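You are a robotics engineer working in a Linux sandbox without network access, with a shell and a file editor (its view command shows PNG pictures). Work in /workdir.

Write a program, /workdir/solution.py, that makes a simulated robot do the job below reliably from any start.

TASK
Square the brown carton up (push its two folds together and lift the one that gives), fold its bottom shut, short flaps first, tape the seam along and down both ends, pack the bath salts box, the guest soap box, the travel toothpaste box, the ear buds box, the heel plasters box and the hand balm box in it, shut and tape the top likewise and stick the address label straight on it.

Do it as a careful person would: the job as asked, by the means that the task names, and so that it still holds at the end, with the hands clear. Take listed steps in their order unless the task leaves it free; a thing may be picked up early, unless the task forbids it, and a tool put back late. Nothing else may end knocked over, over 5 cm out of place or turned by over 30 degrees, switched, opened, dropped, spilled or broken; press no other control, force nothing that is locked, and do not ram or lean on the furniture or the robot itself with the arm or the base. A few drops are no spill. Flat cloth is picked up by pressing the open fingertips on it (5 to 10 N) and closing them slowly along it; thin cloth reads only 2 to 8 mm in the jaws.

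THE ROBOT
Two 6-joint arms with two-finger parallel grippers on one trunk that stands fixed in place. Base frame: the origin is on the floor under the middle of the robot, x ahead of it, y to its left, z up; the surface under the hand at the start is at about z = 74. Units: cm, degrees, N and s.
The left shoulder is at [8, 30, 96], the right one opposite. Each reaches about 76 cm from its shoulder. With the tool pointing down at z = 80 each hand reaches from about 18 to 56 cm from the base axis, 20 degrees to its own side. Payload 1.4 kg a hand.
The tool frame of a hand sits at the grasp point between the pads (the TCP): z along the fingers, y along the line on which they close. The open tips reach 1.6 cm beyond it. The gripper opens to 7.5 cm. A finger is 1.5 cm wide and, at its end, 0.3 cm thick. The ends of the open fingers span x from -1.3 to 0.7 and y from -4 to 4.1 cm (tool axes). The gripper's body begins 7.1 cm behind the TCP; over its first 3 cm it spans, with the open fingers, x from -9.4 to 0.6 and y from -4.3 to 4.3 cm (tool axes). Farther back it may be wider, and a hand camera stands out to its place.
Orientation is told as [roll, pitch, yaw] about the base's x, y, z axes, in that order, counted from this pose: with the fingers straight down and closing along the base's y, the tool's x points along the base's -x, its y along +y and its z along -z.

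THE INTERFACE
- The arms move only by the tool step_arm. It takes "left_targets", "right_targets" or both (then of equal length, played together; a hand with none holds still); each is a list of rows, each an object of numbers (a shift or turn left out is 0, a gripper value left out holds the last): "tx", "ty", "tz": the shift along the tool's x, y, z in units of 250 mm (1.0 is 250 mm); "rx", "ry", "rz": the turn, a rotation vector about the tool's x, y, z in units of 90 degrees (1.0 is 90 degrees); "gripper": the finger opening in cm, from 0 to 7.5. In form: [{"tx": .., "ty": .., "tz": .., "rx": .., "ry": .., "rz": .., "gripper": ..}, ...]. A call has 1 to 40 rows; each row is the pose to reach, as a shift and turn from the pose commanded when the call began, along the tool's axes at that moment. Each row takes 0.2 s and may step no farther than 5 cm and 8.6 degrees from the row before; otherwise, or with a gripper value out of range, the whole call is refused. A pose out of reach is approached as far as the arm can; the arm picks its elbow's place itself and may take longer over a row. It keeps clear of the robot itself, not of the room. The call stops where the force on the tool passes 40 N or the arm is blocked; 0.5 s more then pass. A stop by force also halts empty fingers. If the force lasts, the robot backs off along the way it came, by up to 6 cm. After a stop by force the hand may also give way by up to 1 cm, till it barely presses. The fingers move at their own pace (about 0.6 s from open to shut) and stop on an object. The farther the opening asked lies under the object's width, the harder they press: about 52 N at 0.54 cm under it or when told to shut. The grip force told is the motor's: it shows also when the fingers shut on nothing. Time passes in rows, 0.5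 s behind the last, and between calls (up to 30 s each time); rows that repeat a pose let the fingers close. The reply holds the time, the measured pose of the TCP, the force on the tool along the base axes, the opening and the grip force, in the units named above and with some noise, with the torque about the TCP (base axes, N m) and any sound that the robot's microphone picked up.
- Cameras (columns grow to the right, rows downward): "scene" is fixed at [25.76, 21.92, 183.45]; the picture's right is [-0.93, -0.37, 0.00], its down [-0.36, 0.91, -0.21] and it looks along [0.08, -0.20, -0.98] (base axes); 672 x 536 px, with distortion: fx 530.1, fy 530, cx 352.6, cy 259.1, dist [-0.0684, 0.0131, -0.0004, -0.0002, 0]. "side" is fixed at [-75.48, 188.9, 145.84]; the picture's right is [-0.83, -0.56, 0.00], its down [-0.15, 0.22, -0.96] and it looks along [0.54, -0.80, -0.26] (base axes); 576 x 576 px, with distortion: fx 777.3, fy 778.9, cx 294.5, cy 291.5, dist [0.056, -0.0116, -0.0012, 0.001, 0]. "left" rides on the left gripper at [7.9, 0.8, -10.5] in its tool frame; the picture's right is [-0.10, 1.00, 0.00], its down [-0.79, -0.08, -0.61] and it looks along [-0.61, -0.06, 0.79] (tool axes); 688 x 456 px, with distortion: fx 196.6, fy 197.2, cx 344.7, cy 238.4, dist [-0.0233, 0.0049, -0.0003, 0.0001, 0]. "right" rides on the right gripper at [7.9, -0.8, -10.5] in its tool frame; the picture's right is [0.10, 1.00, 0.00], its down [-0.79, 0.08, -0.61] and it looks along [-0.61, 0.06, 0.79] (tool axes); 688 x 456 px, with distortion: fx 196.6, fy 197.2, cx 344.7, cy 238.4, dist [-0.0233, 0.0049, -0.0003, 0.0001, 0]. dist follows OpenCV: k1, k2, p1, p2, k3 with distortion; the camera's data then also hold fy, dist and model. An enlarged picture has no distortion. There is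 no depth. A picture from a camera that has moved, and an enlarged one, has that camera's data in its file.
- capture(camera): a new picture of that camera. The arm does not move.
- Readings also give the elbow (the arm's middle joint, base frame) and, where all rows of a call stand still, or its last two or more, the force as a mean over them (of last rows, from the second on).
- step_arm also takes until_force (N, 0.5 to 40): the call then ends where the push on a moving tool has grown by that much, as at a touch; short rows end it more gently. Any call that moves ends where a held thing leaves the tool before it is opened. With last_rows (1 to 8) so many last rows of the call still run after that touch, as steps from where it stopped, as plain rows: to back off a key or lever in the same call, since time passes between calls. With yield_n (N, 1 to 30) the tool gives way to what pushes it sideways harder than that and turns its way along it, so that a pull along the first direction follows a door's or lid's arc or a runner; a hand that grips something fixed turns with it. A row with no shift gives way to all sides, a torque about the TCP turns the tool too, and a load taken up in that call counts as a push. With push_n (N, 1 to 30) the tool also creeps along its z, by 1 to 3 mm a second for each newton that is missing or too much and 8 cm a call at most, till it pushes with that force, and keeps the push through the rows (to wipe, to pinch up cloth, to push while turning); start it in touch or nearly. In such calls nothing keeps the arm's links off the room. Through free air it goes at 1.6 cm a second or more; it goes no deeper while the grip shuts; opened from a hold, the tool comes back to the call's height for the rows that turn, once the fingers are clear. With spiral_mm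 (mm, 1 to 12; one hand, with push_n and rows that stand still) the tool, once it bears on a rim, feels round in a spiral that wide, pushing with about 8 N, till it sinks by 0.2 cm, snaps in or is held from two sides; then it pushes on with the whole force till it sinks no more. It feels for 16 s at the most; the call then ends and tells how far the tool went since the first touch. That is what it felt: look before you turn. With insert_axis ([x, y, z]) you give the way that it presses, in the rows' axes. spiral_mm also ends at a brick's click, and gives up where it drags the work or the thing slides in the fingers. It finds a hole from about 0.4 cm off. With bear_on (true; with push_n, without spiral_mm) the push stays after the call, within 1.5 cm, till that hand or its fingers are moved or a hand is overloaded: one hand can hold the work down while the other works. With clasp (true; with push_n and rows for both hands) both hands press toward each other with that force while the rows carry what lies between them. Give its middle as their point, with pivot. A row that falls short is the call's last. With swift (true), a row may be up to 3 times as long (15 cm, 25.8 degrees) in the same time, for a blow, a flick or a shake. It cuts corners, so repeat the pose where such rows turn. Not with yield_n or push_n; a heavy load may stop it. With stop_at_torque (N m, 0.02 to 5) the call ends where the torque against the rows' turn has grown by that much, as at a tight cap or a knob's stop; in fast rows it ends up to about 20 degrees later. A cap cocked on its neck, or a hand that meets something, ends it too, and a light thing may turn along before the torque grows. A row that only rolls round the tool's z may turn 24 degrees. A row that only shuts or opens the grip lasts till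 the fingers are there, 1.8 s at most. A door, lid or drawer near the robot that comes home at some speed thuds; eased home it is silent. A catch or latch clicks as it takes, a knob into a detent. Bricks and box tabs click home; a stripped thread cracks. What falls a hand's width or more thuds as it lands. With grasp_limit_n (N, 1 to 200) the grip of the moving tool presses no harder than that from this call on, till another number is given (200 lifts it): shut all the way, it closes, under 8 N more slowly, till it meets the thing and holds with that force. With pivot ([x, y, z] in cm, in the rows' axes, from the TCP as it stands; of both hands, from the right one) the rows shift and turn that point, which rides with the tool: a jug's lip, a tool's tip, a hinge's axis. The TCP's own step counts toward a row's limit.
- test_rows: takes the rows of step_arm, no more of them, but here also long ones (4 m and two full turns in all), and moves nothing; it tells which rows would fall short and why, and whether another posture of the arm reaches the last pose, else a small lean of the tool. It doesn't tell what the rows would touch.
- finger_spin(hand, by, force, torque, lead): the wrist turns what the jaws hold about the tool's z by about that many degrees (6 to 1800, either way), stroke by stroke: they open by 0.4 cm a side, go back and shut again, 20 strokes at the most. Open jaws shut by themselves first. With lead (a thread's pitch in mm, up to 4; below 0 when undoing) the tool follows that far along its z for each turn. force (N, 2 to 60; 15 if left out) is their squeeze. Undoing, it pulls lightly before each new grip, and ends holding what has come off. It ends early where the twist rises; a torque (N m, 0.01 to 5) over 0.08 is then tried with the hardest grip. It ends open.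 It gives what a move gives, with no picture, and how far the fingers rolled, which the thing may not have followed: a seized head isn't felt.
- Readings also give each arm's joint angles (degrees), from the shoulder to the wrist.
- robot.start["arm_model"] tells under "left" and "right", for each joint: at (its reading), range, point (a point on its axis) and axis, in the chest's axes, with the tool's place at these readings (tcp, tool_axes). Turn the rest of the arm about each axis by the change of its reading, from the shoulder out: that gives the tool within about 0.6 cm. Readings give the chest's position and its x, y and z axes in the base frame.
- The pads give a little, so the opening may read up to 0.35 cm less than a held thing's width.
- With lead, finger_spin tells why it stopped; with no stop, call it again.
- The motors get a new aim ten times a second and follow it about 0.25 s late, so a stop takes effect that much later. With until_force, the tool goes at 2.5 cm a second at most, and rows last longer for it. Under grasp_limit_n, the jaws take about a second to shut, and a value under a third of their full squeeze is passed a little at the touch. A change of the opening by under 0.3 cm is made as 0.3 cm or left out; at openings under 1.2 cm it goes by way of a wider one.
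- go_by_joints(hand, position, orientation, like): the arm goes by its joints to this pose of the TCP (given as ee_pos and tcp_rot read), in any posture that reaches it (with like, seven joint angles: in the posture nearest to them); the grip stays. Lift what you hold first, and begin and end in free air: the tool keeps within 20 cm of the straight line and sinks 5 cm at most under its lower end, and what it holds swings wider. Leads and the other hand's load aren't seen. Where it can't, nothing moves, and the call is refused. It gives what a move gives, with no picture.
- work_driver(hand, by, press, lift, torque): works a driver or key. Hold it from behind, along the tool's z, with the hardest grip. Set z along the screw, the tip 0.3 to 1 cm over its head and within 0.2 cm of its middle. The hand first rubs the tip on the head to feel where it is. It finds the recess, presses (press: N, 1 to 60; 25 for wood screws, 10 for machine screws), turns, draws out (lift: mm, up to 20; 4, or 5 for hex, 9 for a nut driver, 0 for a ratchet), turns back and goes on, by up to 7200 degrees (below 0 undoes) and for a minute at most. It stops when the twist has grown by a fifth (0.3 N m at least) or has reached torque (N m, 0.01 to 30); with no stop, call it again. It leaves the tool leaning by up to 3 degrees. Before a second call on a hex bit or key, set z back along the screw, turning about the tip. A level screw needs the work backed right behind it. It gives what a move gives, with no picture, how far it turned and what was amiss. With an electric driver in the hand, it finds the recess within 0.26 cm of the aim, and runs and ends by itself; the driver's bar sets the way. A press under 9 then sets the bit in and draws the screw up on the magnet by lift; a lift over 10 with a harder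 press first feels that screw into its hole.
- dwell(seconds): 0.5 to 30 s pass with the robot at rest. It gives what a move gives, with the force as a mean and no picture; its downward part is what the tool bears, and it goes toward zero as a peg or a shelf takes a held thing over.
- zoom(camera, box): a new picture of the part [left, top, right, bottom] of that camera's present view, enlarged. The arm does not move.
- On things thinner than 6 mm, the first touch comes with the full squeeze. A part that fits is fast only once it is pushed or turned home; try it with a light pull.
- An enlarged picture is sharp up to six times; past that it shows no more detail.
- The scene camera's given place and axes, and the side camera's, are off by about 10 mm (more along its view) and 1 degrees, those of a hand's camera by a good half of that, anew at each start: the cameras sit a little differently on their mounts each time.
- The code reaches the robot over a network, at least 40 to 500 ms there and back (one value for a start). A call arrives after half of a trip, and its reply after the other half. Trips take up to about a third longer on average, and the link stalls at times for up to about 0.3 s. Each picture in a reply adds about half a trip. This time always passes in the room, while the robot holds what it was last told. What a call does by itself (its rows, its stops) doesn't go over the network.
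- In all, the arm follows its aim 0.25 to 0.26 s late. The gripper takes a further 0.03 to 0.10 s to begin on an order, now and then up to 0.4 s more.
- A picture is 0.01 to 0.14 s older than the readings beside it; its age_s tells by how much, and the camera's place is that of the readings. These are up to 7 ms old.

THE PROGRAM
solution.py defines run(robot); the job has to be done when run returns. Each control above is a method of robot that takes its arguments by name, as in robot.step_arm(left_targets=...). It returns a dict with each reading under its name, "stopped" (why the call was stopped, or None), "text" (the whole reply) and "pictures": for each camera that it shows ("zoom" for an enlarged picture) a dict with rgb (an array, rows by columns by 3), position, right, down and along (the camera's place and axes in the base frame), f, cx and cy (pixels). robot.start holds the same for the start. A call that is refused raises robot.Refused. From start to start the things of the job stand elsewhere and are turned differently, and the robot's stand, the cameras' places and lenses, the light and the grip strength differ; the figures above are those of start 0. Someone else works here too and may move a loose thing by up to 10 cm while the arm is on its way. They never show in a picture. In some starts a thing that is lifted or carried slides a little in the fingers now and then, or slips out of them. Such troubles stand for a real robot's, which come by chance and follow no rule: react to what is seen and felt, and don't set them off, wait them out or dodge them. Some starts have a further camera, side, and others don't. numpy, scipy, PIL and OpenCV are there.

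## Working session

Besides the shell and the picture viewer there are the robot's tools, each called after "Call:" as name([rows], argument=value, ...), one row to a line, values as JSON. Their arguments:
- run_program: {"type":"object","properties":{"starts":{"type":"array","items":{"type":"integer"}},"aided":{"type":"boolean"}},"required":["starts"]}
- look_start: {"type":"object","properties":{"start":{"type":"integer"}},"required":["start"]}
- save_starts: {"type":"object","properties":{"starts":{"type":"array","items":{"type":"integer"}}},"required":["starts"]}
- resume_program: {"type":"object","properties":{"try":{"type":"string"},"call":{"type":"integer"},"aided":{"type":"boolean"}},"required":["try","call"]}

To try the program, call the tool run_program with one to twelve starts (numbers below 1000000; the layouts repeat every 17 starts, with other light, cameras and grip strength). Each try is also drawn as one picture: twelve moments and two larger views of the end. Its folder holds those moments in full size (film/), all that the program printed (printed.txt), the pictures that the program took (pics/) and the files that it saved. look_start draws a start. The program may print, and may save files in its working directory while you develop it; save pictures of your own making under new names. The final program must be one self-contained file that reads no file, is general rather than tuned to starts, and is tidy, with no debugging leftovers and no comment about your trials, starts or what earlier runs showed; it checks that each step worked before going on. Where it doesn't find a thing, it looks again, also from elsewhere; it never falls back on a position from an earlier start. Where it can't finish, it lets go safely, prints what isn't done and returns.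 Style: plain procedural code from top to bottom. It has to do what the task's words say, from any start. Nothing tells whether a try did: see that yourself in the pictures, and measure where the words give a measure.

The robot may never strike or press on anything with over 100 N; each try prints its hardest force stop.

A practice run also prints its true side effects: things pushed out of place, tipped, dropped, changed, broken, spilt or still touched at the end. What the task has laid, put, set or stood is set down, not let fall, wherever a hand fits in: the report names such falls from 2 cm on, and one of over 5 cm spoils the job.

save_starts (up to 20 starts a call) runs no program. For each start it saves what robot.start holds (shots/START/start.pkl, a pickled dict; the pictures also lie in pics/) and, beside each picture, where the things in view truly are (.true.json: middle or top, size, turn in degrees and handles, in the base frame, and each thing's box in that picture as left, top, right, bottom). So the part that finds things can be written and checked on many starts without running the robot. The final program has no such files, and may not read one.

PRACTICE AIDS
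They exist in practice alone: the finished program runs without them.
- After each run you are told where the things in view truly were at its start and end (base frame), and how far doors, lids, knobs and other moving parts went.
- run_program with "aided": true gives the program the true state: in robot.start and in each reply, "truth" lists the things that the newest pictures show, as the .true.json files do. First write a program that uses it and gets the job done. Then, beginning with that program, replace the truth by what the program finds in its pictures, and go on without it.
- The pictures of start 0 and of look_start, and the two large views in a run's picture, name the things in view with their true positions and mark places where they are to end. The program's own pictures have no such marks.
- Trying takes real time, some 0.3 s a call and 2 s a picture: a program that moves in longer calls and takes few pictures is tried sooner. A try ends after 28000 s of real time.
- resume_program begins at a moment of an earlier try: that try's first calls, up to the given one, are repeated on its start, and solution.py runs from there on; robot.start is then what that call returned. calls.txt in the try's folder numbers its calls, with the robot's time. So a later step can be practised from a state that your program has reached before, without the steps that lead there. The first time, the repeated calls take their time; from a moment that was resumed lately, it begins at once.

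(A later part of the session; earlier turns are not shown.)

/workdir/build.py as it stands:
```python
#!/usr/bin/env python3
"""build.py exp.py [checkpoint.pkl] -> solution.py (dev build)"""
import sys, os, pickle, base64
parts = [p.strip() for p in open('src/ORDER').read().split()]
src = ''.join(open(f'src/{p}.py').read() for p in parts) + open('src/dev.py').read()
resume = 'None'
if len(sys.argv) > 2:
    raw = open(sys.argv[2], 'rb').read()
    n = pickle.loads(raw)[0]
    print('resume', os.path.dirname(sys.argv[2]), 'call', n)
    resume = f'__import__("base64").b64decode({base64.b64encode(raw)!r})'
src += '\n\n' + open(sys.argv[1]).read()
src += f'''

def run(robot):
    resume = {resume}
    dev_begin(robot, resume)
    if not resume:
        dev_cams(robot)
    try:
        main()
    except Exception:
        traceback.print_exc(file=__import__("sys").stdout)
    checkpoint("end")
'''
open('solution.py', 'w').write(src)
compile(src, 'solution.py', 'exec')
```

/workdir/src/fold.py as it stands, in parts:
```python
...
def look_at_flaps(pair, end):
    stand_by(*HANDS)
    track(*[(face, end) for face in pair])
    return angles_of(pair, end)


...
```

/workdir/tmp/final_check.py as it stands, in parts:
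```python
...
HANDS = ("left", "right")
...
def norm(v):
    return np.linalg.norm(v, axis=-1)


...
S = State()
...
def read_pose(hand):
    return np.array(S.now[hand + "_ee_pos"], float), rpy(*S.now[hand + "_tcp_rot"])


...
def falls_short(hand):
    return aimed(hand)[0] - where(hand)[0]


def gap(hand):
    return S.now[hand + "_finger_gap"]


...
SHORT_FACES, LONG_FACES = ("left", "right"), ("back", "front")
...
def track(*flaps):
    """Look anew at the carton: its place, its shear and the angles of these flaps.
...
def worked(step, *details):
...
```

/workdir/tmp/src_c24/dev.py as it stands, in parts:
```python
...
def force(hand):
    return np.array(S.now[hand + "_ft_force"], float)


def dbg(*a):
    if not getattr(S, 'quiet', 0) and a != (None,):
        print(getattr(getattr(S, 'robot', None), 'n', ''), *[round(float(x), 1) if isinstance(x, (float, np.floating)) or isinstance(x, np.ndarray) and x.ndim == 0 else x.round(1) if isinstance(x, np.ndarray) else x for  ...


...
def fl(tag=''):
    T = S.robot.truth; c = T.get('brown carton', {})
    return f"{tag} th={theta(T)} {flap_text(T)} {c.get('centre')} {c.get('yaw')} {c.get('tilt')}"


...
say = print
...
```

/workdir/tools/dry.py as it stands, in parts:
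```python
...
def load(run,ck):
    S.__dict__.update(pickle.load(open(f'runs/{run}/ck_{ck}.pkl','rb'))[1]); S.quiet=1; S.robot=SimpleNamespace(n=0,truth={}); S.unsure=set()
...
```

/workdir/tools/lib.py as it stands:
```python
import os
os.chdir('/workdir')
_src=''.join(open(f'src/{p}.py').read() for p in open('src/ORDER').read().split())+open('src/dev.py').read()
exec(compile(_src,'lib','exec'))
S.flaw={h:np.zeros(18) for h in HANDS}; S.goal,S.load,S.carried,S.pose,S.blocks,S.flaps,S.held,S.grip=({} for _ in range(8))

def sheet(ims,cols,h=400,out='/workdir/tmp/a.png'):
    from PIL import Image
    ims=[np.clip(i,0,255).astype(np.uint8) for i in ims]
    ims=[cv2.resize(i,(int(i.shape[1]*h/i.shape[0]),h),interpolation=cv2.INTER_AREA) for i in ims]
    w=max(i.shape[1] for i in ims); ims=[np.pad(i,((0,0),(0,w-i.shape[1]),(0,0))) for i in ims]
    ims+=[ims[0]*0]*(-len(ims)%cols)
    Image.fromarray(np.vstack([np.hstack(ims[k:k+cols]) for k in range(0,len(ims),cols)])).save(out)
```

```bash
cd /workdir && cat src/tape.py && grep -n "def leave_flap" -A16 src/*.py
```

```text
# ---------------------------------------------------------------- the tape gun

# The gun's frame: x from the handle to the roll, y to the blade's side, z up as it lies.
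ROLLER, ROLL, ROLLER_RADIUS = vec(14.17, -5.05, 0), vec(3.6, 0.9, 0), 1.2
GUN_WEIGHT, GUN_CENTRE = 4.3, vec(3, -0.5, 0)
GUN_BALLS = np.array([(*(ROLL + 3.4 * toward(a) + z * Z), 2.0) for a in range(0, 360, 40) for z in (-1, 1)]
                     + [(x, -1.7, -0.6, 1.6) for x in (-14, -11.5, -9, -6.5, -4)]
                     + [(*(ROLLER + z * Z), ROLLER_RADIUS) for z in (-1.6, 0, 1.6)] + [(11.5, -3.2, -2, 1.2), (9.5, -2.2, -2, 1.6)])
# The wrist can take the gun as it is found only one way round, and can tape with it only the other way round.
GUN_GRIPS = [(vec(-6, -1.7, -0.6), aim(0, lean, roll))
             for lean, roll in ((20, 0), (10, 180), (10, 0), (-5, 180), (-20, 180), (35, 0), (30, 180))]
PLAIN_GRIP, TAPING_GRIP = GUN_GRIPS[:2]
END_WALL, TAIL, HOLDING = LONG + ROLLER_RADIUS, 6.3, 20
# The roller's places along the seam and below the top, and the gun's tilts.
FIRST_WALL = ((-END_WALL - 1.5, 6.0, 10), (-END_WALL, -1, 10))
LAST_WALL = ((9.5, 0, 30), (END_WALL + 1, -1, 58), (END_WALL, TAIL, 55), (END_WALL, TAIL, 35))


def at_gun(pose, grip):
    """How much room the right hand has to take the gun with a grip."""
    return min(margin("right", backed_off(compose(pose, grip), by), hand_balls(5.5), room("gun")[1:]) for by in (0, 6))


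def handiest_grip(pose):
    return first_good(GUN_GRIPS, lambda grip: min(slack("right", backed_off(compose(pose, grip), by)) for by in (0, 6)), 5)


def take_gun(grip):
    """Take the gun by its handle and raise it a little."""
    for name in [name for name in SLOTS if name in S.pose and name not in S.packed]:
        if clearance(moved(hand_balls(5.5), compose(S.pose["gun"], grip)), S.blocks[name]) < 0.2:
            move_aside(name)
    fingers(right=5.5)
    go("right", backed_off(compose(S.pose["gun"], grip), 6))
    stayed("gun")
    pose = compose(S.pose["gun"], grip)
    move(right=[backed_off(pose, 3), pose], step=1.0, hold=1)
    fingers(5, right=0)
    require(abs(gap("right") - 2.2) < 0.5, "the fingers missed the gun's handle")
    S.home = S.home or S.pose["gun"]
    take_up("right", "gun", grip, GUN_BALLS)
    S.load["right"] = GUN_WEIGHT, point_of(invert(grip), GUN_CENTRE)
    lift(2.5 * Z, "right", step=1.0)


def lay_gun(target):
    pose = compose(target, S.grip["right"])
    go("right", shifted(pose, 2.5 * Z))
    move(right=[pose], step=0.6)
    S.load.clear()
    move(right=[pose], hold=1)
    let_go("right", target, 5.5)
    move(right=[backed_off(pose, 6)])


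def turn_gun():
    """Lay the gun down aside, turned so that it can be taken either way round."""
    def judge(pose):
        balls = moved(GUN_BALLS, pose)
        to_edges = (balls[:, 0] - balls[:, 3]).min() - S.near_edge + 4, 69 + balls[:, 1].min()
        return min(clearance(balls, room("gun")[1:] + work_area()), *to_edges, *(at_gun(pose, grip) for grip in grips))

    relocate("gun")
    take_gun(handiest_grip(S.pose["gun"]))
    grips = PLAIN_GRIP, TAPING_GRIP, S.grip["right"], handiest_grip(S.home)
    places = [(vec(x, y, THINGS["gun"].height), turn(Z, yaw))
              for x, y, yaw in zip(*grid(range(34, 56, 3), range(-58, -41, 3), range(35, 86, 10)))]
    target = first_good(sorted(places, key=lambda pose: norm(pose[0] - (42, -54, 77))), judge, 2.0)
    dbg('gun to', target[0], heading_of(target[1][:, 0]))
    lay_gun(target)
    stand_by("right")
    relocate("gun")


def fetch_gun(grip):
    relocate("gun")
    if at_gun(S.pose["gun"], grip) < 0.3:
        turn_gun()
    take_gun(grip)


def return_gun():
    fetch_gun(handiest_grip(S.home))
    lay_gun(S.home)
    stand_by("right")
    relocate("gun")
    require(norm(S.pose["gun"][0] - S.home[0]) < 3 and angle_between(S.pose["gun"][1], S.home[1]) < 15, "the gun is not back")


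def gun_axes(travel, tilt):
    """The gun upright over its roller, its handle tilted ahead by an angle."""
    c, s = cos_sin(tilt)
    return axes_of(-s * travel - c * Z, s * Z - c * travel, np.cross(Z, travel))


def roller_spot(along, down):
    """The roller's middle when it lies at a distance along the seam and below its place on top of the carton."""
    return S.pose["carton"][0] + along * seam_direction() + (HIGH + WALL / 2 + ROLLER_RADIUS - down) * Z


def rolling(along, down, tilt, push=np.zeros(3)):
    """The right hand's pose with the gun's roller at a place on the seam, where it exerts a force."""
    grip = S.grip.get("right", TAPING_GRIP)
    return placed(roller_spot(along, down), gun_axes(seam_direction(), tilt) @ grip[1], point_of(invert(grip), ROLLER), push)


def hand_with_gun():
    return np.vstack([hand_balls(2.2), moved(GUN_BALLS, invert(TAPING_GRIP))])


def straddle():
    """The left hand's pose with a fingertip on each long flap."""
    R = aim(heading_of(-seam_direction()), 50)
    return roller_spot(6, ROLLER_RADIUS - 0.5) - R @ TIP_BALL, R


def plan_hold():
    """The margin and the pose of the left hand as it presses on the carton's top while the gun works on the last wall."""
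    rival = np.vstack([body_balls("right", rolling(*stage), hand_with_gun()) for stage in LAST_WALL])
    heading, lean, along = grid(range(-130, -50, 10), (36, 46, 56), (-4, 0, 4))
    R = aim(heading, lean)
    poses = roller_spot(along[:, None], ROLLER_RADIUS - 0.5) + 5 * np.cross(seam_direction(), Z) - R @ TIP_BALL, R
    margins = np.minimum(margin("left", poses, hand_balls(0, 1.0), room(*CARTON_PARTS), rival),
                         slack("left", shifted(poses, 4 * Z)) / 6 + 1)
    return margins.max(), pick(poses, margins.argmax())


def seam_spot(end):
    """Where the carton can stand for its long flaps to be folded and taped."""
    def taping():
        least = min(margin("right", rolling(*stage), hand_with_gun(), room(*CARTON_PARTS)) for stage in FIRST_WALL + LAST_WALL)
        return min(least + 0.3, plan_hold()[0])

    def judge(pose):
        return min(supposing(pose, lambda: min(plan_long_breaks(end)[-1], carton_margin([pose]))),
                   supposing(pose, taping, {(face, end): 90.0 for face in LONG_FACES}))

    return first_good([spot_pose(spot, end) for spot in SEAM_SPOTS], judge)


def gaps_to_seam(end):
    """How far the far and the near long flap's edges are from the seam, seen from above."""
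    return FLAP * (1 - cos_sin(angles_of(faces_for_hands(LONG_FACES).values(), end))[1])


def shut_enough(end):
    return gaps_to_seam(end).sum() < 6.0


def hold_flaps_down(end):
    """Press both long flaps shut with the left hand, a finger on each.

    The steeper flap wedges the hand aside, where it has too little leverage; so the hand aims the other way."""
    far, near = gaps_to_seam(end)
    pose, across = straddle(), outward(faces_for_hands(LONG_FACES)["left"])
    aside = (far - near) / 2 * across
    fingers(left=7.5)
    go("left", shifted(pose, 7 * Z + aside))
    move([with_tip(shifted(pose, 3.5 * Z + aside), -4 * Z)], step=0.7)
    target = shifted(pose, -0.6 * aside)
    for _ in range(3):
        move([with_tip(shifted(target, 1.5 * Z), -10 * Z), with_tip(target, -HOLDING * Z)], step=0.7)
        drift = (where("left")[0] - pose[0]) @ across
        dbg(held_text(drift))
        if abs(drift) < 0.9:
            break
        target = shifted(target, -drift * across)
    require(abs(drift) < 1.3 and falls_short("left")[2] > -1.2, "the long flaps do not shut")
    note_flaps(LONG_FACES, end, 90.0)


def lay_tape(way, *stages):
    """Roll through some stages, pushing one way, and harder from then on if no tape is heard to come off the roll."""
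    move(right=[rolling(*stage, S.push * way) for stage in stages], step=0.55)
    dbg(gt('laid'), S.push)
    if "rip" not in S.sounds:
        S.push = min(S.push + 2, 12)


def start_strip():
    """Roll tape up the first end wall and over its edge.

    The roller must be rising when it takes hold, or the strip tears off again."""
    go("right", rolling(*FIRST_WALL[0]))
    holding = aimed("left")
    for S.push, against in ((7, 1), (9, 4), (11, 6)):
        ahead, backing = S.push * seam_direction(), with_tip(holding, -HOLDING * Z - against * seam_direction())
        move([holding], [rolling(-END_WALL - 0.8, 5.0, 10), rolling(-END_WALL - 0.6, 7.0, 10)], step=0.6)
        move([holding, backing], [rolling(-END_WALL, 6.6, 10), *(rolling(-END_WALL, down, 10, ahead) for down in (5.4, 3.9))], step=0.6)
        dbg(gt('press'))
        if S.sounds[-1:] == ["rip"]:
            break
    require("rip" in S.sounds, "the tape does not take hold")
    move([backing, holding], [rolling(-END_WALL, 2.2, 10, ahead), rolling(-END_WALL, 2.2, 10)], step=0.6)
    S.push += 1
    for landing in (-9.5, -8.7, -7.5):
        move(right=[rolling(-END_WALL - 0.5, -1.5, 10), rolling(landing, -1.5, 10)], step=0.6)
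        dbg(gt('above'))
        landing += np.clip(falls_short("right") @ seam_direction(), 0, 2.5)
        move(right=[rolling(landing, -1.5, 10), rolling(landing, 0, 10)], step=0.6)
        dbg(gt('landed'))
        lay_tape(-Z, (landing, 0, 10), (landing + 2.5, 0, 10))
        if falls_short("right") @ seam_direction() < 2.4 and falls_short("right")[2] > -1.5:
            return
    raise Trouble("the roller does not get onto the flaps")


def roll_along_seam():
    """The left hand gives way to the roller, and then holds the carton down beside the seam."""
    lay_tape(-Z, (1, 0, 10))
    move([straddle(), shifted(straddle(), 7 * Z + 4 * seam_direction())], step=1.2)
    stand_by("left")
    fingers(left=0)
    lay_tape(-Z, (9.5, 0, 30))
    least, holding = plan_hold()
    dbg('hold', least)
    go("left", shifted(holding, 3 * Z))
    move([holding, with_tip(holding, -21 * Z), with_tip(holding, 4 * seam_direction() - 21 * Z)], step=0.8)


def end_strip():
    """Roll the tape down the last wall and tilt the blade into it till it is heard to part."""
    back = -seam_direction()
    over_the_edge = (9.5, 0, 30), (10, -1, 35), (END_WALL + 1, -1, 58), (END_WALL + 1, 2.4, 58), (END_WALL, 2.4, 58)
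    move(right=[rolling(*stage) for stage in over_the_edge], step=0.7)
    S.push = min(S.push - 1, 9)
    lay_tape(back, (END_WALL, 2.4, 58), (END_WALL, 2.4, 58), (END_WALL, 4.6, 57))
    lay_tape(back, (END_WALL, TAIL, 55), (END_WALL, TAIL, 55))
    for tilts in ((48, 41, 34, 27), (21,), (15,)):
        move(right=[rolling(END_WALL, TAIL, tilt, 6 * back) for tilt in np.repeat(tilts, 2)], step=0.5)
        dbg(gt('cut'))
        if "snap" in S.sounds:
            break
    move(right=[rolling(END_WALL + 1, TAIL, 27), rolling(END_WALL + 4, 5, 27), rolling(END_WALL + 2, -8, 20)], step=1.0)
    move([aimed("left")[:2], shifted(aimed("left")[:2], 4 * Z)])


def tape_share(view, points):
    """At which share of some points on the strip's line a view shows the tape: redder than the carton beside it, or glossy."""
    spots = points[:, None] + np.array([-4.2, -1.2, 1.2, 4.2])[:, None] * np.cross(Z, seam_direction())
    colours = np.log(sample(cv2.blur(view.rgb, (5, 5)), project(view.lens, view_pose(view), spots)[0]))
    steps = colours[:, 1:3] - colours[:, ::3]
    brighter, redder = steps.mean(-1).min(1), (steps @ (1, -1, 0)).min(1)
    dbg('brighter', brighter[::3] * 10, 'redder', redder[::3] * 10)
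    return np.mean((brighter > 0.08) | (redder > 0.03))


def seam_is_taped():
    points = roller_spot(np.linspace(-10, 10, 15)[:, None], ROLLER_RADIUS)
    return all(tape_share(view, points) > 0.85 for view in shoot("scene", surroundings("carton")))


def end_is_taped(hand):
    """Look at the end wall on a hand's side."""
    points = roller_spot(SIDE[hand] * LONG, ROLLER_RADIUS + np.linspace(1.0, 3.4, 7)[:, None])
    around = np.vstack([points + side * np.cross(Z, seam_direction()) for side in (-4.5, 4.5)])
    go(hand, viewpoint(hand, around[::3], SIDE[hand] * seam_direction()))
    rest()
    views = shoot(hand, np.vstack([around - 3 * Z, around + 2 * Z]))
    dbg(keep('end' + hand, views))
    stand_by(hand)
    return all(tape_share(view, points) > 0.8 for view in views)


def tape_seam(end):
    stands_open = look_at_flaps(LONG_FACES, end).min() < 60
    if stands_open and (norm(S.pose["carton"][0] - S.bench[0]) > 3.5 or angle_between(S.pose["carton"][1], S.bench[1]) > 10):
        slide_carton(end, S.bench)
    fetch_gun(TAPING_GRIP)
    go("right", rolling(-3, -10, 20))
    look_in_hand("right", 0.8)
    require(norm(S.grip["right"][0] - TAPING_GRIP[0]) < 1.3, "the gun has slid in the fingers")
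    track()
    try:
        hold_flaps_down(end)
        start_strip()
        roll_along_seam()
        end_strip()
    except Trouble:
        suppose(S.seen)
        raise
    stand_by("left")
    lay_gun(S.former["gun"])
    stand_by("right")
    note_flaps(SHORT_FACES + LONG_FACES, end, 90.0)
    track()
    require(seam_is_taped(), "the tape does not cover the seam")
    require(all(map(end_is_taped, HANDS)), "the tape does not run down both ends")
src/turn.py:60:def leave_flap(hand):
src/turn.py-61-    fingers(**{hand: 3.0})
src/turn.py-62-    move(**{hand: [backed_off(aimed(hand))]}, step=1.5)
src/turn.py-63-
src/turn.py-64-
src/turn.py-65-def plan_raise(end, place, heading):
src/turn.py-66-    """The margin, the grip and the poses with which the left hand stands the lying carton up with this end on top.
src/turn.py-67-
src/turn.py-68-    Where the hand cannot lie level it meets the upper flap askew, which bends a little."""
src/turn.py-69-    start, face = S.pose["carton"], max(LONG_FACES, key=lambda face: outward(face)[2])
src/turn.py-70-    way = np.sign((start[1] @ turn(X, 90.0))[2, 2]) * ENDS[end]
src/turn.py-71-    poses, plans = tumble(start, 90 * way, place, heading), []
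src/turn.py-72-    line = point_of(compose(start, flap_frame(face, end, 0, S.shear)), (FLAP - 1.5) * Y)
src/turn.py-73-    for tilt in (0, 20):
src/turn.py-74-        askew = turn(start[1][:, 0], way * tilt)
src/turn.py-75-        path = [(line + askew @ (start[0] - line), askew @ start[1])] + poses[1 + tilt // 15:]
src/turn.py-76-        least, grip = best_grip("left", face, end, path)
```

```bash
cd /workdir && cut -c1-260 runs/135_start141/log.txt | tail -45; cat runs/135_start141/calls.txt | tail -50 | cut -c1-200; sed -n 1,64p src/turn.py
```

```text
904 TRACK true [48.5 -8.8 79.2] hd -30 up [0. 0. 1.] th 87 bb=90 bt=-1 ft=-1 lt=89 rb=90 rt=87 | prior (1.5,1.8,0.0) hd 3.7 sh 0  | seen (-0.1,0.0,0.0) hd -0.1 sh 0  0.9
904 break long 2.3 (hd -30 lean 42 q [21. -2. -5.]) (hd -30 lean 42 q [ 15.  -7. -12.]) (hd 60 lean 16 q [ 61. -12.  43.]) (hd 60 lean 16 q [ 55. -11.  49.]) (hd 60 lean 60 q [-15. -47. -37.])
911 TRACK true [48.5 -8.8 79.2] hd -30 up [0. 0. 1.] th 87 bb=90 bt=-1 fb=90 ft=-1 lb=90 lt=89 rb=90 rt=87 | prior (-0.1,0.0,-0.0) hd -0.1 sh 0  | seen (-0.1,0.1,-0.0) hd -0.1 sh 0  0.88
916 push right 15 [6.  0.4 0.4] [0.4 0.2 0.1] [-9.6 -8.3 -0.1]  th=87.6 bb=90 bt=14 fb=90 ft=1 lt=89 rb=90 rt=88 [51.7, -2.5, 79.2] -30.0 90
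917 push right 30 [6.1 1.  0.3] [0.7 0.6 0.2] [-7.4 -8.2  3.7]  th=87.6 bb=90 bt=24 fb=90 ft=1 lt=89 rb=90 rt=88 [51.8, -2.5, 79.2] -30.0 90
918 push right 45 [7.1 0.6 0.3] [0.5 0.5 0.4] [-9.1 -7.1  3.2]  th=87.6 bb=90 bt=44 fb=90 ft=1 lt=89 rb=90 rt=88 [51.8, -2.5, 79.2] -30.0 90
919 push right 60 [7.6 0.2 0.2] [0.4 0.2 0.6] [-5.6 -5.1  4.3]  th=87.6 bb=90 bt=64 fb=90 ft=1 lt=89 rb=90 rt=89 [51.8, -2.5, 79.2] -30.0 90
920 push right 75 [7.3 0.2 0.1] [0.4 0.2 0.5] [ 0.8 -0.4  7.9]  th=87.6 bb=90 bt=79 fb=90 ft=1 lt=89 rb=90 rt=89 [51.8, -2.5, 79.2] -30.0 90
921 push right 90 [ 7.   0.4 -0.2] [0.2 0.4 0.2] [5.  0.7 9.7]  th=87.6 bb=90 bt=90 fb=90 ft=1 lt=90 rb=90 rt=90 [51.8, -2.5, 79.2] -30.0 90
924 back th=87.6 bb=90 bt=53 fb=90 ft=1 lt=89 rb=90 rt=89 [51.8, -2.5, 79.2] -30.0 90
930 push left 15 [ 6.  -0.2  0.2] [ 1.  -0.6  2.1] [ 1.1 10.4  0.5]  th=87.6 bb=90 bt=53 fb=90 ft=9 lt=89 rb=90 rt=89 [51.8, -2.4, 79.2] -30.0 90
931 push left 30 [4.9 0.8 0.1] [ 0.2 -1.9  1.9] [5.  6.1 1.9]  th=87.6 bb=90 bt=53 fb=90 ft=9 lt=89 rb=90 rt=89 [51.8, -2.4, 79.2] -30.0 90
932 push left 45 [5.6 1.5 0.1] [-0.3 -2.9  1.3] [-0.3 11.8  7. ]  th=87.6 bb=90 bt=53 fb=90 ft=12 lt=89 rb=90 rt=89 [51.8, -2.4, 79.2] -30.0 90
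933 push left 45 [7.7 1.4 0.1] [-0.3 -2.7  1.5] [ 4.2 11.2  8.5]  th=87.6 bb=90 bt=53 fb=90 ft=13 lt=89 rb=90 rt=89 [51.8, -2.4, 79.2] -30.0 90
934 push left 45 [9.5 1.4 0.2] [-0.2 -2.7  1.6] [ 3.2 11.   9.9]  th=87.6 bb=90 bt=53 fb=90 ft=14 lt=89 rb=90 rt=89 [51.8, -2.4, 79.2] -30.0 90
935 push left 45 [11.3  1.4  0.2] [-0.1 -2.5  1.7] [ 2.8 14.  11.1]  th=87.6 bb=90 bt=53 fb=90 ft=16 lt=89 rb=90 rt=89 [51.8, -2.4, 79.2] -30.0 90
936 push left 60 [13.1  0.7  0.1] [ 0.2 -2.1  1.5] [ 0.8 10.6 16.5]  th=87.6 bb=90 bt=53 fb=90 ft=53 lt=89 rb=90 rt=89 [51.8, -2.4, 79.2] -30.0 90
  [call 941 step_arm: stopped in row 8 (left hand): the held thing left the tool; the comman F [0.7, 0.6, 0.0] [-0.1, -0.2, -0.7]]
941 TROUBLE Trouble('a move was stopped') @ break_long_flaps:1741 > move:321 > play:347  th=87.6 bb=90 bt=53 fb=90 ft=29 lt=89 rb=90 rt=89 [51.8, -2.4, 79.2] -30.0 90
Trouble: a move was stopped
950 TRACK true [48.3 -9.2 79.2] hd -30 up [ 0. -0.  1.] th 88 bb=90 bt=53 ft=28 lt=89 rb=90 rt=89 | prior (0.2,0.5,0.0) hd 0.1 sh 0 ft-28 | seen (-0.1,-0.0,0.0) hd -0.2 sh 0  0.86
== checkpoint end at call 950 t=2295.7
904 2192.5 s zoom
905 2192.9 s zoom
906 2193.5 s zoom
907 2193.9 s zoom
908 2196.1 s step_arm
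909 2203.8 s step_arm
910 2205.6 s step_arm
911 2211.6 s step_arm
912 2211.9 s zoom
913 2212.3 s zoom
914 2212.8 s zoom
915 2214.9 s step_arm
916 2217.1 s step_arm
917 2218.6 s step_arm
918 2219.6 s step_arm
919 2221.4 s step_arm
920 2222.6 s step_arm
921 2223.8 s step_arm
922 2225.2 s step_arm
923 2226.6 s step_arm
924 2228.0 s step_arm
925 2229.0 s step_arm
926 2244.7 s dwell
927 2247.9 s step_arm
928 2250.1 s step_arm
929 2255.8 s step_arm
930 2257.4 s step_arm
931 2259.2 s step_arm
932 2260.3 s step_arm
933 2262.3 s step_arm
934 2263.5 s step_arm
935 2264.9 s step_arm
936 2266.1 s step_arm
937 2267.3 s step_arm
938 2268.5 s step_arm
939 2270.2 s step_arm
940 2270.5 s zoom
941 2270.9 s zoom
942 2271.3 s capture
943 2271.7 s capture
944 2275.1 s step_arm
945 2283.6 s step_arm
946 2285.7 s step_arm
947 2286.7 s go_by_joints
948 2292.4 s step_arm
949 2294.8 s step_arm
950 2295.7 s go_by_joints
951 2296.0 s zoom
952 2296.5 s zoom
953 2296.9 s zoom


# ---------------------------------------------------------------- moving and turning the carton

def carton_blocks(*without):
    return [one for name, blocks in carton_parts(S.flaps, S.shear).items() if name not in without for one in blocks]


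def carton_margin(poses):
    """How far the carton keeps from all else at these poses."""
    points = point_of(invert(S.pose["carton"]), edge_points("carton")[::3])
    balls = np.c_[points, np.zeros(len(points))]
    return min(clearance(moved(balls, pose), room(*CARTON_PARTS)[1:]) for pose in poses)


def tumble(start, angle, place, heading):
    """The carton's poses as it is turned about its long axis, just over the table, while it goes to a place and heading."""
    spin = wrap(heading - heading_of(start[1][:, 0]), 180)
    return [shifted(on_table((start[0] + t * (place - start[0]), turn(Z, t * spin) @ start[1] @ turn(X, t * angle)), carton_blocks()),
                    0.2 * (0 < t < 1) * Z) for t in np.linspace(0, 1, 7)]


def flap_grips(face, end, alongs=(-4, 0, 4)):
    return compose(flap_frame(face, end, S.flaps.get((face, end), 0.0), S.shear), pinches(1.5, alongs))


def best_grip(hand, face, end, poses):
    """The margin and the pose, in the carton's frame, of the pinch of a flap that leaves most room through all these poses."""
    grips = flap_grips(face, end)
    margins = [margin(hand, compose(pose, grips), hand_balls(4.0), room(*CARTON_PARTS)) for pose in poses]
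    rest_of_it = blocks_at(S.pose["carton"], carton_blocks((face, end)))
    margins.append(2 * clearance(moved(hand_balls(4.0, -0.5), compose(poses[0], grips)), rest_of_it))
    margins += [slack(hand, backed_off(compose(pose, grips))) / 6 for pose in (poses[0], poses[-1])]
    least = np.minimum.reduce(margins)
    k = np.argmax(np.minimum(least, 2.5) + 0.05 * np.mean(margins, 0))
    return least[k], pick(grips, k)


def reach_in(hand, pose, opening, back=4.5):
    """Bring the open fingers round a flap, after a last look at the carton."""
    fingers(**{hand: opening})
    go(hand, backed_off(pose, back))
    pose = compose(stayed("carton"), pose)
    move(**{hand: [pose]}, step=1.0)
    return pose


def pinched(*hands):
    require(all(0.1 < gap(hand) < 0.6 for hand in hands), "the fingers missed the flap")


def carry(hand, grip, poses):
    """Lead the pinched carton through its poses."""
    pinched(hand)
    move(**{hand: [compose(pose, grip) for pose in poses]}, step=1.2, swing=4.0, hold=2)
    dbg(fl('carried'))
    note_carton(poses[-1])


def leave_flap(hand):
    fingers(**{hand: 3.0})
    move(**{hand: [backed_off(aimed(hand))]}, step=1.5)
```

```bash
cd /workdir && cat > exp/far.py <<'E'
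_play = play
def play(rows, grip=None, **o):
    try:
        _play(rows, grip, **o)
    finally:
        dbg('L', list(rows[0]), grip, falls_short("left"), S.sent["left"][0] - read_pose("left")[0], force("left"), gap("left"), S.now["left_grip_force"], S.unsure, fl(''))

def main():
    track()
    worked(break_long_flaps, "top")
    look_at_flaps(LONG_FACES, "top")
E
python3 build.py exp/far.py runs/133_start141/ck_904.pkl
```

```text
resume runs/133_start141 call 901
```

Call:
resume_program(try="runs/133_start141", call=904, aided=true)

```text
start 141: the program ran to its end; ended at 2296 s after 46 calls; force stops 0; side effects: none; picture: runs/136_start141/film.png
truly, at the start (base frame, cm): brown carton middle [50.3, 3.5, 74.2], turned -90.0 degrees; bath salts box middle [52.3, 31.6, 76.0], turned -140.0 degrees; brown carton inside top [45.8, 3.5, 81.8], turned -90.0 degrees; guest soap box middle [43.6, 20.6, 75.5], turned 149.0 degrees; travel toothpaste box middle [70.2, 3.2, 75.4], turned -93.0 degrees; ear buds box middle [60.4, -30.4, 75.9], turned 28.0 degrees; heel plasters box middle [54.5, 46.1, 75.2], turned -149.0 degrees; hand balm box middle [46.7, -31.2, 76.0], turned -75.0 degrees; address label middle [69.8, 25.5, 81.5], turned -74.0 degrees; brown carton back bottom flap middle [41.3, -11.5, 75.1], turned to 0.0 degrees (shut 90.0, open 0.0); brown carton right bottom flap middle [41.7, -15.0, 74.4], turned to -0.0 degrees (shut 90.0, open 0.0); brown carton front bottom flap middle [41.4, 3.5, 74.2], turned to 0.0 degrees (shut 90.0, open 0.0); brown carton back wall middle [50.2, -11.5, 75.1], turned to 178.0 degrees (shut 90.0, open 0.0); brown carton right wall middle [50.2, -15.0, 74.4], turned to 2.0 degrees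 (shut 90.0, open 0.0); brown carton left bottom flap middle [41.8, 7.0, 74.8], turned to 0.0 degrees (shut 90.0, open 0.0); brown carton left wall middle [50.3, 7.0, 74.8], turned to 2.0 degrees (shut 90.0, open 0.0)
truly, at the end (base frame, cm): brown carton middle [51.8, -2.4, 79.2], turned -29.0 degrees; guest soap box middle [52.2, -14.3, 76.2], turned 151.0 degrees; ear buds box middle [49.3, -7.5, 80.4], turned 63.0 degrees; heel plasters box middle [56.4, -9.1, 75.9], turned 152.0 degrees; hand balm box middle [46.1, -13.4, 79.6], turned -36.0 degrees; address label middle [69.8, 25.5, 81.5], turned -74.0 degrees; red tape gun middle [43.3, -51.8, 76.9], turned 57.0 degrees; brown carton back top flap middle [46.2, -13.4, 86.6], turned to 53.1 degrees (shut 90.0, open 0.0); brown carton back wall middle [44.7, -16.0, 79.2], turned to 92.4 degrees (shut 90.0, open 0.0); brown carton right top flap middle [54.6, -12.9, 84.0], turned to 88.7 degrees (shut 90.0, open 0.0); brown carton left top flap middle [41.9, -5.5, 84.0], turned to 88.7 degrees (shut 90.0, open 0.0); brown carton back bottom flap middle [46.6, -12.7, 74.2], turned to 90.0 degrees (shut 90.0, open 0.0); brown carton right wall middle [58.0, -14.7, 79.2], turned to 87.6 degrees (shut 90.0, open 0.0); brown carton front top flap middle [50.9, -3.8, 87.8], turned to 25.5 degrees (shut 90.0, open 0.0); brown carton left wall middle [38.5, -3.7, 79.2], turned to 87.6 degrees (shut 90.0, open 0.0); brown carton right bottom flap middle [54.6, -12.9, 74.5], turned to 89.7 degrees (shut 90.0, open 0.0)
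truly, parts that move: brown carton back bottom flap turns from 90 (shut) to 0 (open) degrees: 0 at the start, 0 to 90 on the way, 90 at the end; brown carton right bottom flap turns from 90 (shut) to 0 (open) degrees: -0 at the start, -0 to 89.7 on the way, 89.7 at the end; brown carton front bottom flap turns from 90 (shut) to 0 (open) degrees: 0 at the start, 0 to 90 on the way, 90 at the end; brown carton back wall turns from 90 (shut) to 0 (open) degrees: 178 at the start, 92.4 to 178 on the way, 92.4 at the end; brown carton right wall turns from 90 (shut) to 0 (open) degrees: 2 at the start, 2 to 87.6 on the way, 87.6 at the end; brown carton left bottom flap turns from 90 (shut) to 0 (open) degrees: 0 at the start, 0 to 89.7 on the way, 89.7 at the end; brown carton left wall turns from 90 (shut) to 0 (open) degrees: 2 at the start, 2 to 87.6 on the way, 87.6 at the end; brown carton back top flap turns from 90 (shut) to 0 (open) degrees: -1 at the start, -1 to 90.3 on the way, 53.1 at the end
938 fold the long top flaps Trouble: a move was stopped
```

```bash
cd /workdir && cut -c1-230 runs/136_start141/log.txt | grep -v "^.... push" | head -50
```

```text
904 TRACK true [48.5 -8.8 79.2] hd -30 up [0. 0. 1.] th 87 bb=90 bt=-1 ft=-1 lt=89 rb=90 rt=87 | prior (1.5,1.8,0.0) hd 3.7 sh 0  | seen (-0.1,0.0,0.0) hd -0.1 sh 0  0.9
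904 break long 2.3 (hd -30 lean 42 q [21. -2. -5.]) (hd -30 lean 42 q [ 15.  -7. -12.]) (hd 60 lean 16 q [ 61. -12.  43.]) (hd 60 lean 16 q [ 55. -11.  49.]) (hd 60 lean 60 q [-15. -47. -37.])
905 L ['left', 'right'] {'left': 5, 'right': 3.5} [0.6 0.2 1.1] [0.4 0.1 1.3] [ 1.6  0.8 -0.1] 5.0 0.0 set()  th=87.4 bb=90 bt=-1 ft=-1 lt=89 rb=90 rt=87 [52.0, -2.0, 79.2] -30.0 90
907 L ['left'] None [1.2 0.4 1.7] [1.5 0.2 1.6] [-7.3  5.6 -1.4] 5.0 0.1 set()  th=87.4 bb=90 bt=-1 fb=90 ft=-1 lt=89 rb=90 rt=87 [52.0, -2.0, 79.2] -30.0 90
908 L ['right'] None [1.2 0.5 1.6] [1.5 0.2 1.6] [-5.3  4.1 -0.2] 5.0 0.2 set()  th=87.4 bb=90 bt=-1 fb=90 ft=-1 lt=89 rb=90 rt=87 [52.0, -2.0, 79.2] -30.0 90
911 TRACK true [48.5 -8.8 79.2] hd -30 up [0. 0. 1.] th 87 bb=90 bt=-1 fb=90 ft=-1 lb=90 lt=89 rb=90 rt=87 | prior (-0.1,0.0,-0.0) hd -0.1 sh 0  | seen (-0.0,0.2,-0.0) hd 0.2 sh 1  0.9
912 L ['left', 'right'] None [1.3 0.3 1.6] [1.1 0.3 0.9] [-0.1  0.3  1.3] 5.0 0.0 set()  th=87.4 bb=90 bt=-1 fb=90 ft=-1 lt=89 rb=90 rt=87 [52.0, -2.0, 79.2] -30.0 90
913 L ['left'] {'left': 0} [1.1 0.  1.6] [0.9 0.1 0.9] [-0.4  0.9  2.5] 0.2 51.2 set()  th=87.4 bb=90 bt=-1 fb=90 ft=1 lt=89 rb=90 rt=87 [51.8, -2.4, 79.2] -29.0 90
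914 L ['right'] {'right': 3.5} [1.1 0.  1.6] [0.9 0.1 0.9] [0.1 0.7 2.9] 0.2 51.2 set()  th=87.4 bb=90 bt=-1 fb=90 ft=1 lt=89 rb=90 rt=87 [51.8, -2.4, 79.2] -29.0 90
915 L ['right'] None [1.  0.  1.6] [0.9 0.1 0.9] [0.2 0.9 2.1] 0.2 51.1 set()  th=87.4 bb=90 fb=90 ft=1 lt=89 rb=90 rt=87 [51.8, -2.4, 79.2] -29.0 90
916 L ['left', 'right'] None [1.2 0.3 1.6] [-1.1 -3.2  1.4] [-1.3  7.6 -0.1] 0.2 50.7 set()  th=87.6 bb=90 bt=14 fb=90 ft=1 lt=89 rb=90 rt=88 [51.8, -2.4, 79.2] -29.0 90
916 push right 15 [6.  0.4 0.3] [0.3 0.1 0.1] [-12.2  -8.5  -0.9]  th=87.6 bb=90 bt=14 fb=90 ft=1 lt=89 rb=90 rt=88 [51.8, -2.4, 79.2] -29.0 90
917 L ['left', 'right'] None [1.2 0.2 1.7] [-0.5 -2.4  1.3] [-2.4  5.8  1.1] 0.2 50.6 set()  th=87.6 bb=90 bt=24 fb=90 ft=1 lt=89 rb=90 rt=88 [51.8, -2.4, 79.2] -29.0 90
917 push right 30 [6.  1.  0.2] [0.6 0.6 0.2] [-10.1  -7.8   1.8]  th=87.6 bb=90 bt=24 fb=90 ft=1 lt=89 rb=90 rt=88 [51.8, -2.4, 79.2] -29.0 90
918 L ['left', 'right'] None [1.3 0.3 1.6] [-1.2 -3.4  1.4] [-1.3  9.1  1.3] 0.2 51.1 set()  th=87.6 bb=90 bt=29 fb=90 ft=1 lt=89 rb=90 rt=88 [51.8, -2.4, 79.2] -29.0 90
918 push right 30 [7.1 0.5 0.3] [0.4 0.2 0.3] [-15.   -7.6   0.1]  th=87.6 bb=90 bt=29 fb=90 ft=1 lt=89 rb=90 rt=88 [51.8, -2.4, 79.2] -29.0 90
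919 L ['left', 'right'] None [1.2 0.2 1.6] [-0.6 -2.3  1.3] [-4.4  8.4 -0.1] 0.2 51.3 set()  th=87.6 bb=90 bt=45 fb=90 ft=2 lt=89 rb=90 rt=88 [51.8, -2.4, 79.2] -29.0 90
919 push right 45 [7.3 0.5 0.2] [0.5 0.3 0.5] [-13.2  -8.3   2.7]  th=87.6 bb=90 bt=45 fb=90 ft=2 lt=89 rb=90 rt=88 [51.8, -2.4, 79.2] -29.0 90
920 L ['left', 'right'] None [1.1 0.2 1.6] [-0.2 -1.5  1.1] [-0.4  2.7  1.5] 0.2 50.6 set()  th=87.6 bb=90 bt=63 fb=90 ft=1 lt=89 rb=90 rt=89 [51.8, -2.4, 79.2] -29.0 90
920 push right 60 [7.6 0.3 0.2] [0.4 0.2 0.6] [-8.6 -4.3  5.2]  th=87.6 bb=90 bt=63 fb=90 ft=1 lt=89 rb=90 rt=89 [51.8, -2.4, 79.2] -29.0 90
921 L ['left', 'right'] None [1.1 0.1 1.6] [ 0.3 -0.4  0.8] [-4.4  4.2  0.9] 0.2 50.7 set()  th=87.6 bb=90 bt=80 fb=90 ft=1 lt=89 rb=90 rt=90 [51.8, -2.4, 79.2] -29.0 90
921 push right 75 [7.3 0.  0. ] [0.3 0.1 0.7] [-0.1 -1.2  6.6]  th=87.6 bb=90 bt=80 fb=90 ft=1 lt=89 rb=90 rt=90 [51.8, -2.4, 79.2] -29.0 90
922 L ['left', 'right'] None [ 0.9 -0.2  1.6] [0.7 0.4 0.7] [ 1.6 -1.2  2.6] 0.2 50.5 set()  th=87.6 bb=90 bt=90 fb=90 ft=1 lt=90 rb=90 rt=90 [51.8, -2.4, 79.2] -29.0 90
922 push right 90 [ 6.7  0.4 -0.3] [0.2 0.3 0.2] [-1.3 -0.1  8.6]  th=87.6 bb=90 bt=90 fb=90 ft=1 lt=90 rb=90 rt=90 [51.8, -2.4, 79.2] -29.0 90
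923 L ['left', 'right'] None [ 0.9 -0.2  1.6] [0.7 0.4 0.7] [ 0.6 -1.   1.9] 0.2 50.9 set()  th=87.6 bb=90 bt=90 fb=90 ft=1 lt=90 rb=90 rt=90 [51.8, -2.4, 79.2] -29.0 90
925 L ['right'] None [ 0.9 -0.2  1.6] [0.7 0.4 0.7] [-0.9  0.9  2.5] 0.2 51.1 set()  th=87.6 bb=90 bt=53 fb=90 ft=1 lt=89 rb=90 rt=89 [51.8, -2.4, 79.2] -30.0 90
925 back th=87.6 bb=90 bt=53 fb=90 ft=1 lt=89 rb=90 rt=89 [51.8, -2.4, 79.2] -30.0 90
926 L ['right'] {'right': 6.5} [ 0.9 -0.2  1.6] [0.7 0.4 0.7] [-0.8 -0.3  2.6] 0.2 51.5 set()  th=87.6 bb=90 bt=53 fb=90 ft=1 lt=89 rb=90 rt=89 [51.8, -2.4, 79.2] -30.0 90
927 L ['right'] None [ 0.9 -0.2  1.6] [0.7 0.4 0.7] [-0.4 -0.6  2.3] 0.2 51.2 set()  th=87.6 bb=90 bt=53 fb=90 ft=1 lt=89 rb=90 rt=89 [51.8, -2.4, 79.2] -30.0 90
928 L ['right'] None [ 0.9 -0.2  1.6] [0.7 0.4 0.7] [-0.3 -1.1  2. ] 0.2 51.1 set()  th=87.6 bb=90 bt=53 fb=90 ft=1 lt=89 rb=90 rt=89 [51.8, -2.4, 79.2] -30.0 90
929 L ['left'] {'left': 3.5} [ 0.9 -0.2  1.7] [0.7 0.4 0.7] [-0.2  0.9  1.6] 3.5 0.2 set()  th=87.6 bb=90 bt=53 fb=90 ft=1 lt=89 rb=90 rt=89 [51.8, -2.4, 79.2] -30.0 90
930 L ['left'] None [ 1.3 -0.1  2.2] [ 1.3 -0.2  2.4] [-3.5  3.9 -2.7] 3.5 0.3 set()  th=87.6 bb=90 bt=53 fb=90 ft=1 lt=89 rb=90 rt=89 [51.8, -2.4, 79.2] -30.0 90
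931 L ['left', 'right'] None [ 1.  -0.7  2.2] [-1.9 -3.8  1.3] [-0.3 11.5 -0.5] 3.5 3.7 set()  th=87.6 bb=90 bt=53 fb=90 ft=9 lt=89 rb=90 rt=89 [51.8, -2.3, 79.3] -30.0 90
931 push left 15 [ 6.  -0.2  0.2] [ 1.  -0.7  2.2] [-0.3 11.5 -0.5]  th=87.6 bb=90 bt=53 fb=90 ft=9 lt=89 rb=90 rt=89 [51.8, -2.3, 79.3] -30.0 90
932 L ['left', 'right'] None [ 0.3 -1.9  2. ] [-2.2 -3.9  0.4] [3.4 7.2 1.9] 3.5 3.4 set()  th=87.6 bb=90 bt=53 fb=90 ft=9 lt=89 rb=90 rt=89 [51.7, -2.3, 79.2] -29.0 90
932 push left 30 [5.  0.8 0.1] [ 0.3 -1.9  2. ] [3.4 7.2 1.9]  th=87.6 bb=90 bt=53 fb=90 ft=9 lt=89 rb=90 rt=89 [51.7, -2.3, 79.2] -29.0 90
933 L ['left', 'right'] None [-0.3 -2.9  1.4] [-3.4 -4.  -1.6] [-1.1 13.   5.3] 3.5 5.0 set()  th=87.6 bb=90 bt=53 fb=90 ft=11 lt=89 rb=90 rt=89 [51.7, -2.3, 79.2] -29.0 90
933 push left 45 [5.7 1.5 0. ] [-0.3 -2.9  1.4] [-1.1 13.   5.3]  th=87.6 bb=90 bt=53 fb=90 ft=11 lt=89 rb=90 rt=89 [51.7, -2.3, 79.2] -29.0 90
934 L ['left', 'right'] None [-0.2 -2.8  1.5] [-4.8 -4.3 -2.5] [ 1.2 12.8  7.9] 3.5 5.5 set()  th=87.6 bb=90 bt=53 fb=90 ft=13 lt=89 rb=90 rt=89 [51.7, -2.3, 79.2] -29.0 90
934 push left 45 [7.7 1.4 0.1] [-0.2 -2.8  1.5] [ 1.2 12.8  7.9]  th=87.6 bb=90 bt=53 fb=90 ft=13 lt=89 rb=90 rt=89 [51.7, -2.3, 79.2] -29.0 90
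935 L ['left', 'right'] None [-0.1 -2.7  1.6] [-5.7 -4.5 -3.1] [ 0.7 14.1  9.7] 3.6 6.2 set()  th=87.6 bb=90 bt=53 fb=90 ft=14 lt=89 rb=90 rt=89 [51.7, -2.3, 79.2] -29.0 90
935 push left 45 [9.6 1.4 0.2] [-0.1 -2.7  1.6] [ 0.7 14.1  9.7]  th=87.6 bb=90 bt=53 fb=90 ft=14 lt=89 rb=90 rt=89 [51.7, -2.3, 79.2] -29.0 90
936 L ['left', 'right'] None [ 0.1 -2.5  1.7] [-6.5 -4.6 -3.6] [ 0.  15.7  8.3] 3.6 6.2 set()  th=87.6 bb=90 bt=53 fb=90 ft=19 lt=89 rb=90 rt=89 [51.7, -2.3, 79.2] -29.0 90
936 push left 45 [11.4  1.2  0.2] [ 0.1 -2.5  1.7] [ 0.  15.7  8.3]  th=87.6 bb=90 bt=53 fb=90 ft=19 lt=89 rb=90 rt=89 [51.7, -2.3, 79.2] -29.0 90
937 L ['left', 'right'] None [ 0.3 -2.2  1.5] [-6.7 -2.  -5.8] [-0.4 11.4 15.1] 3.6 8.2 set()  th=87.6 bb=90 bt=53 fb=90 ft=53 lt=89 rb=90 rt=89 [51.7, -2.3, 79.2] -29.0 90
937 push left 60 [12.9  0.8  0.1] [ 0.3 -2.2  1.5] [-0.4 11.4 15.1]  th=87.6 bb=90 bt=53 fb=90 ft=53 lt=89 rb=90 rt=89 [51.7, -2.3, 79.2] -29.0 90
  [call 938 step_arm: stopped in row 6 (left hand): the held thing left the tool; the comman F [0.1, 0.6, -0.5] [-0.4, -0.7, 0.3]]
938 L ['left', 'right'] None [0. 0. 0.] [0. 0. 0.] [ 0.1  0.6 -0.5] 3.5 0.3 {'left', 'right'}  th=87.6 bb=90 bt=53 fb=90 ft=25 lt=89 rb=90 rt=89 [51.8, -2.4, 79.2] -29.0 90
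938 TROUBLE Trouble('a move was stopped') @ break_long_flaps:1741 > move:321 > play:3362 > play:347  th=87.6 bb=90 bt=53 fb=90 ft=25 lt=89 rb=90 rt=89 [51.8, -2.4, 79.2] -29.0 90
Trouble: a move was stopped
```

```bash
cd /workdir && export OMP_NUM_THREADS=1 && cat tools/dry.py | head -60 && cat > tmp/drift.py <<'E'
exec(open('/workdir/tools/dry.py').read())
import glob,os
for d in sorted(glob.glob('runs/133_start*')):
    name=os.path.basename(d)
    out={h:[] for h in HANDS}
    for k in range(1,21):
        try:
            load(name,k)
        except Exception as e:
            continue
        for h in HANDS:
            out[h].append('%.1f'%norm(falls_short(h)))
    for h in HANDS: say(name,h[0],' '.join(out[h]))
E
python3 tmp/drift.py
```

```text
exec(open('/workdir/tools/lib.py').read())
TRAIL=[]
def play(rows, grip=None, **options):
    for row in rows:
        for h,p in row.items():
            S.sent[h]=p; S.now[h+'_ee_pos']=p[0]; S.now[h+'_tcp_rot']=Rotation.from_matrix(p[1]@TOOL_DOWN).as_euler('xyz',degrees=True)
            TRAIL.append((h,where(h)))
    for h,o in (grip or {}).items(): S.now[h+'_finger_gap']=o
    S.sounds=[]
def load(run,ck):
    S.__dict__.update(pickle.load(open(f'runs/{run}/ck_{ck}.pkl','rb'))[1]); S.quiet=1; S.robot=SimpleNamespace(n=0,truth={}); S.unsure=set()
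def recs(path):
    d=pickle.load(open(path,'rb')); S.__dict__.update(d['prior']); S.quiet=1; S.robot=SimpleNamespace(truth={}); S.__dict__.setdefault('wide',{}); out=[]
    for r in d['rec']:
        S.now=r['now']; out.append(_make_view(r['camera'],dict(r['pic'],rgb=cv2.imdecode(r['pic']['rgb'],1))))
    return out,d
133_start140 l 0.1 0.0 0.3 0.5 0.5 0.5 0.6 0.6 0.7 0.4 0.6
133_start140 r 0.1 0.1 0.2 0.3 0.2 0.2 0.2 0.3 0.1 0.2 0.4
133_start141 l 0.2 0.2 0.2 0.8 1.3 1.2 1.2 1.3
133_start141 r 0.3 0.3 0.1 0.3 0.3 0.2 0.3 0.1
133_start142 l 0.1 0.4 0.2 0.3 0.4 0.6 0.6 0.2 0.2 0.2 0.3
133_start142 r 0.4 0.2 0.2 0.3 0.2 0.2 0.2 0.3 0.2 0.5 0.3
133_start143 l 0.6 0.6 0.4 0.6 0.5 0.6 0.6 0.5 0.4 0.5 0.5
133_start143 r 0.3 0.3 0.3 0.4 0.3 0.2 0.2 0.1 0.1 0.1 0.2
133_start144 l 0.1 0.2 0.2 0.2 0.3 0.5 0.6 0.3 0.1 0.3 0.1
133_start144 r 0.2 0.2 0.3 0.2 0.3 0.3 0.3 0.3 0.2 0.2 0.3
133_start145 l 0.3 0.2 0.3 0.3 0.2 0.1 0.1 0.6 0.3 0.2 0.2
133_start145 r 0.2 0.1 0.2 0.1 0.2 0.2 0.3 0.2 0.1 0.2 0.1
133_start146 l 0.1 0.2 0.4 0.2 0.2 0.2 0.4 0.3 0.3 0.1 0.3
133_start146 r 0.4 0.1 0.1 0.2 0.3 0.2 0.2 0.2 0.1 0.3 0.2
133_start147 l 0.1 0.3 0.3 0.3 0.3 0.3 0.3 0.2 0.2 0.2 0.2
133_start147 r 0.2 0.2 0.2 0.3 0.6 0.6 0.7 0.5 0.5 0.7 0.6
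133_start151 l 0.2 0.3 0.3 0.2 0.2 0.2 0.2 0.2 0.1 0.3 0.1
133_start151 r 0.3 0.2 0.2 0.1 0.2 0.3 0.2 0.2 0.1 0.2 0.3
133_start152 l 0.3 0.2 0.3 0.2 0.3 0.4 0.4 0.3 0.3 0.1 0.4
133_start152 r 0.3 0.3 0.2 0.1 0.3 0.2 0.1 0.2 0.2 0.2 0.4
133_start154 l 0.1 0.3 0.2 0.3 0.2 0.4 0.4 0.2 0.3 0.2 0.2
133_start154 r 0.3 0.2 0.5 0.4 0.2 0.2 0.3 0.3 0.1 0.2 0.3
133_start155 l 0.2 0.3 0.3 0.3 0.3 0.4 0.4 0.6 0.5 0.2 0.4
133_start155 r 0.4 0.2 0.3 0.2 0.3 0.2 0.2 0.2 0.2 0.1 0.2
```

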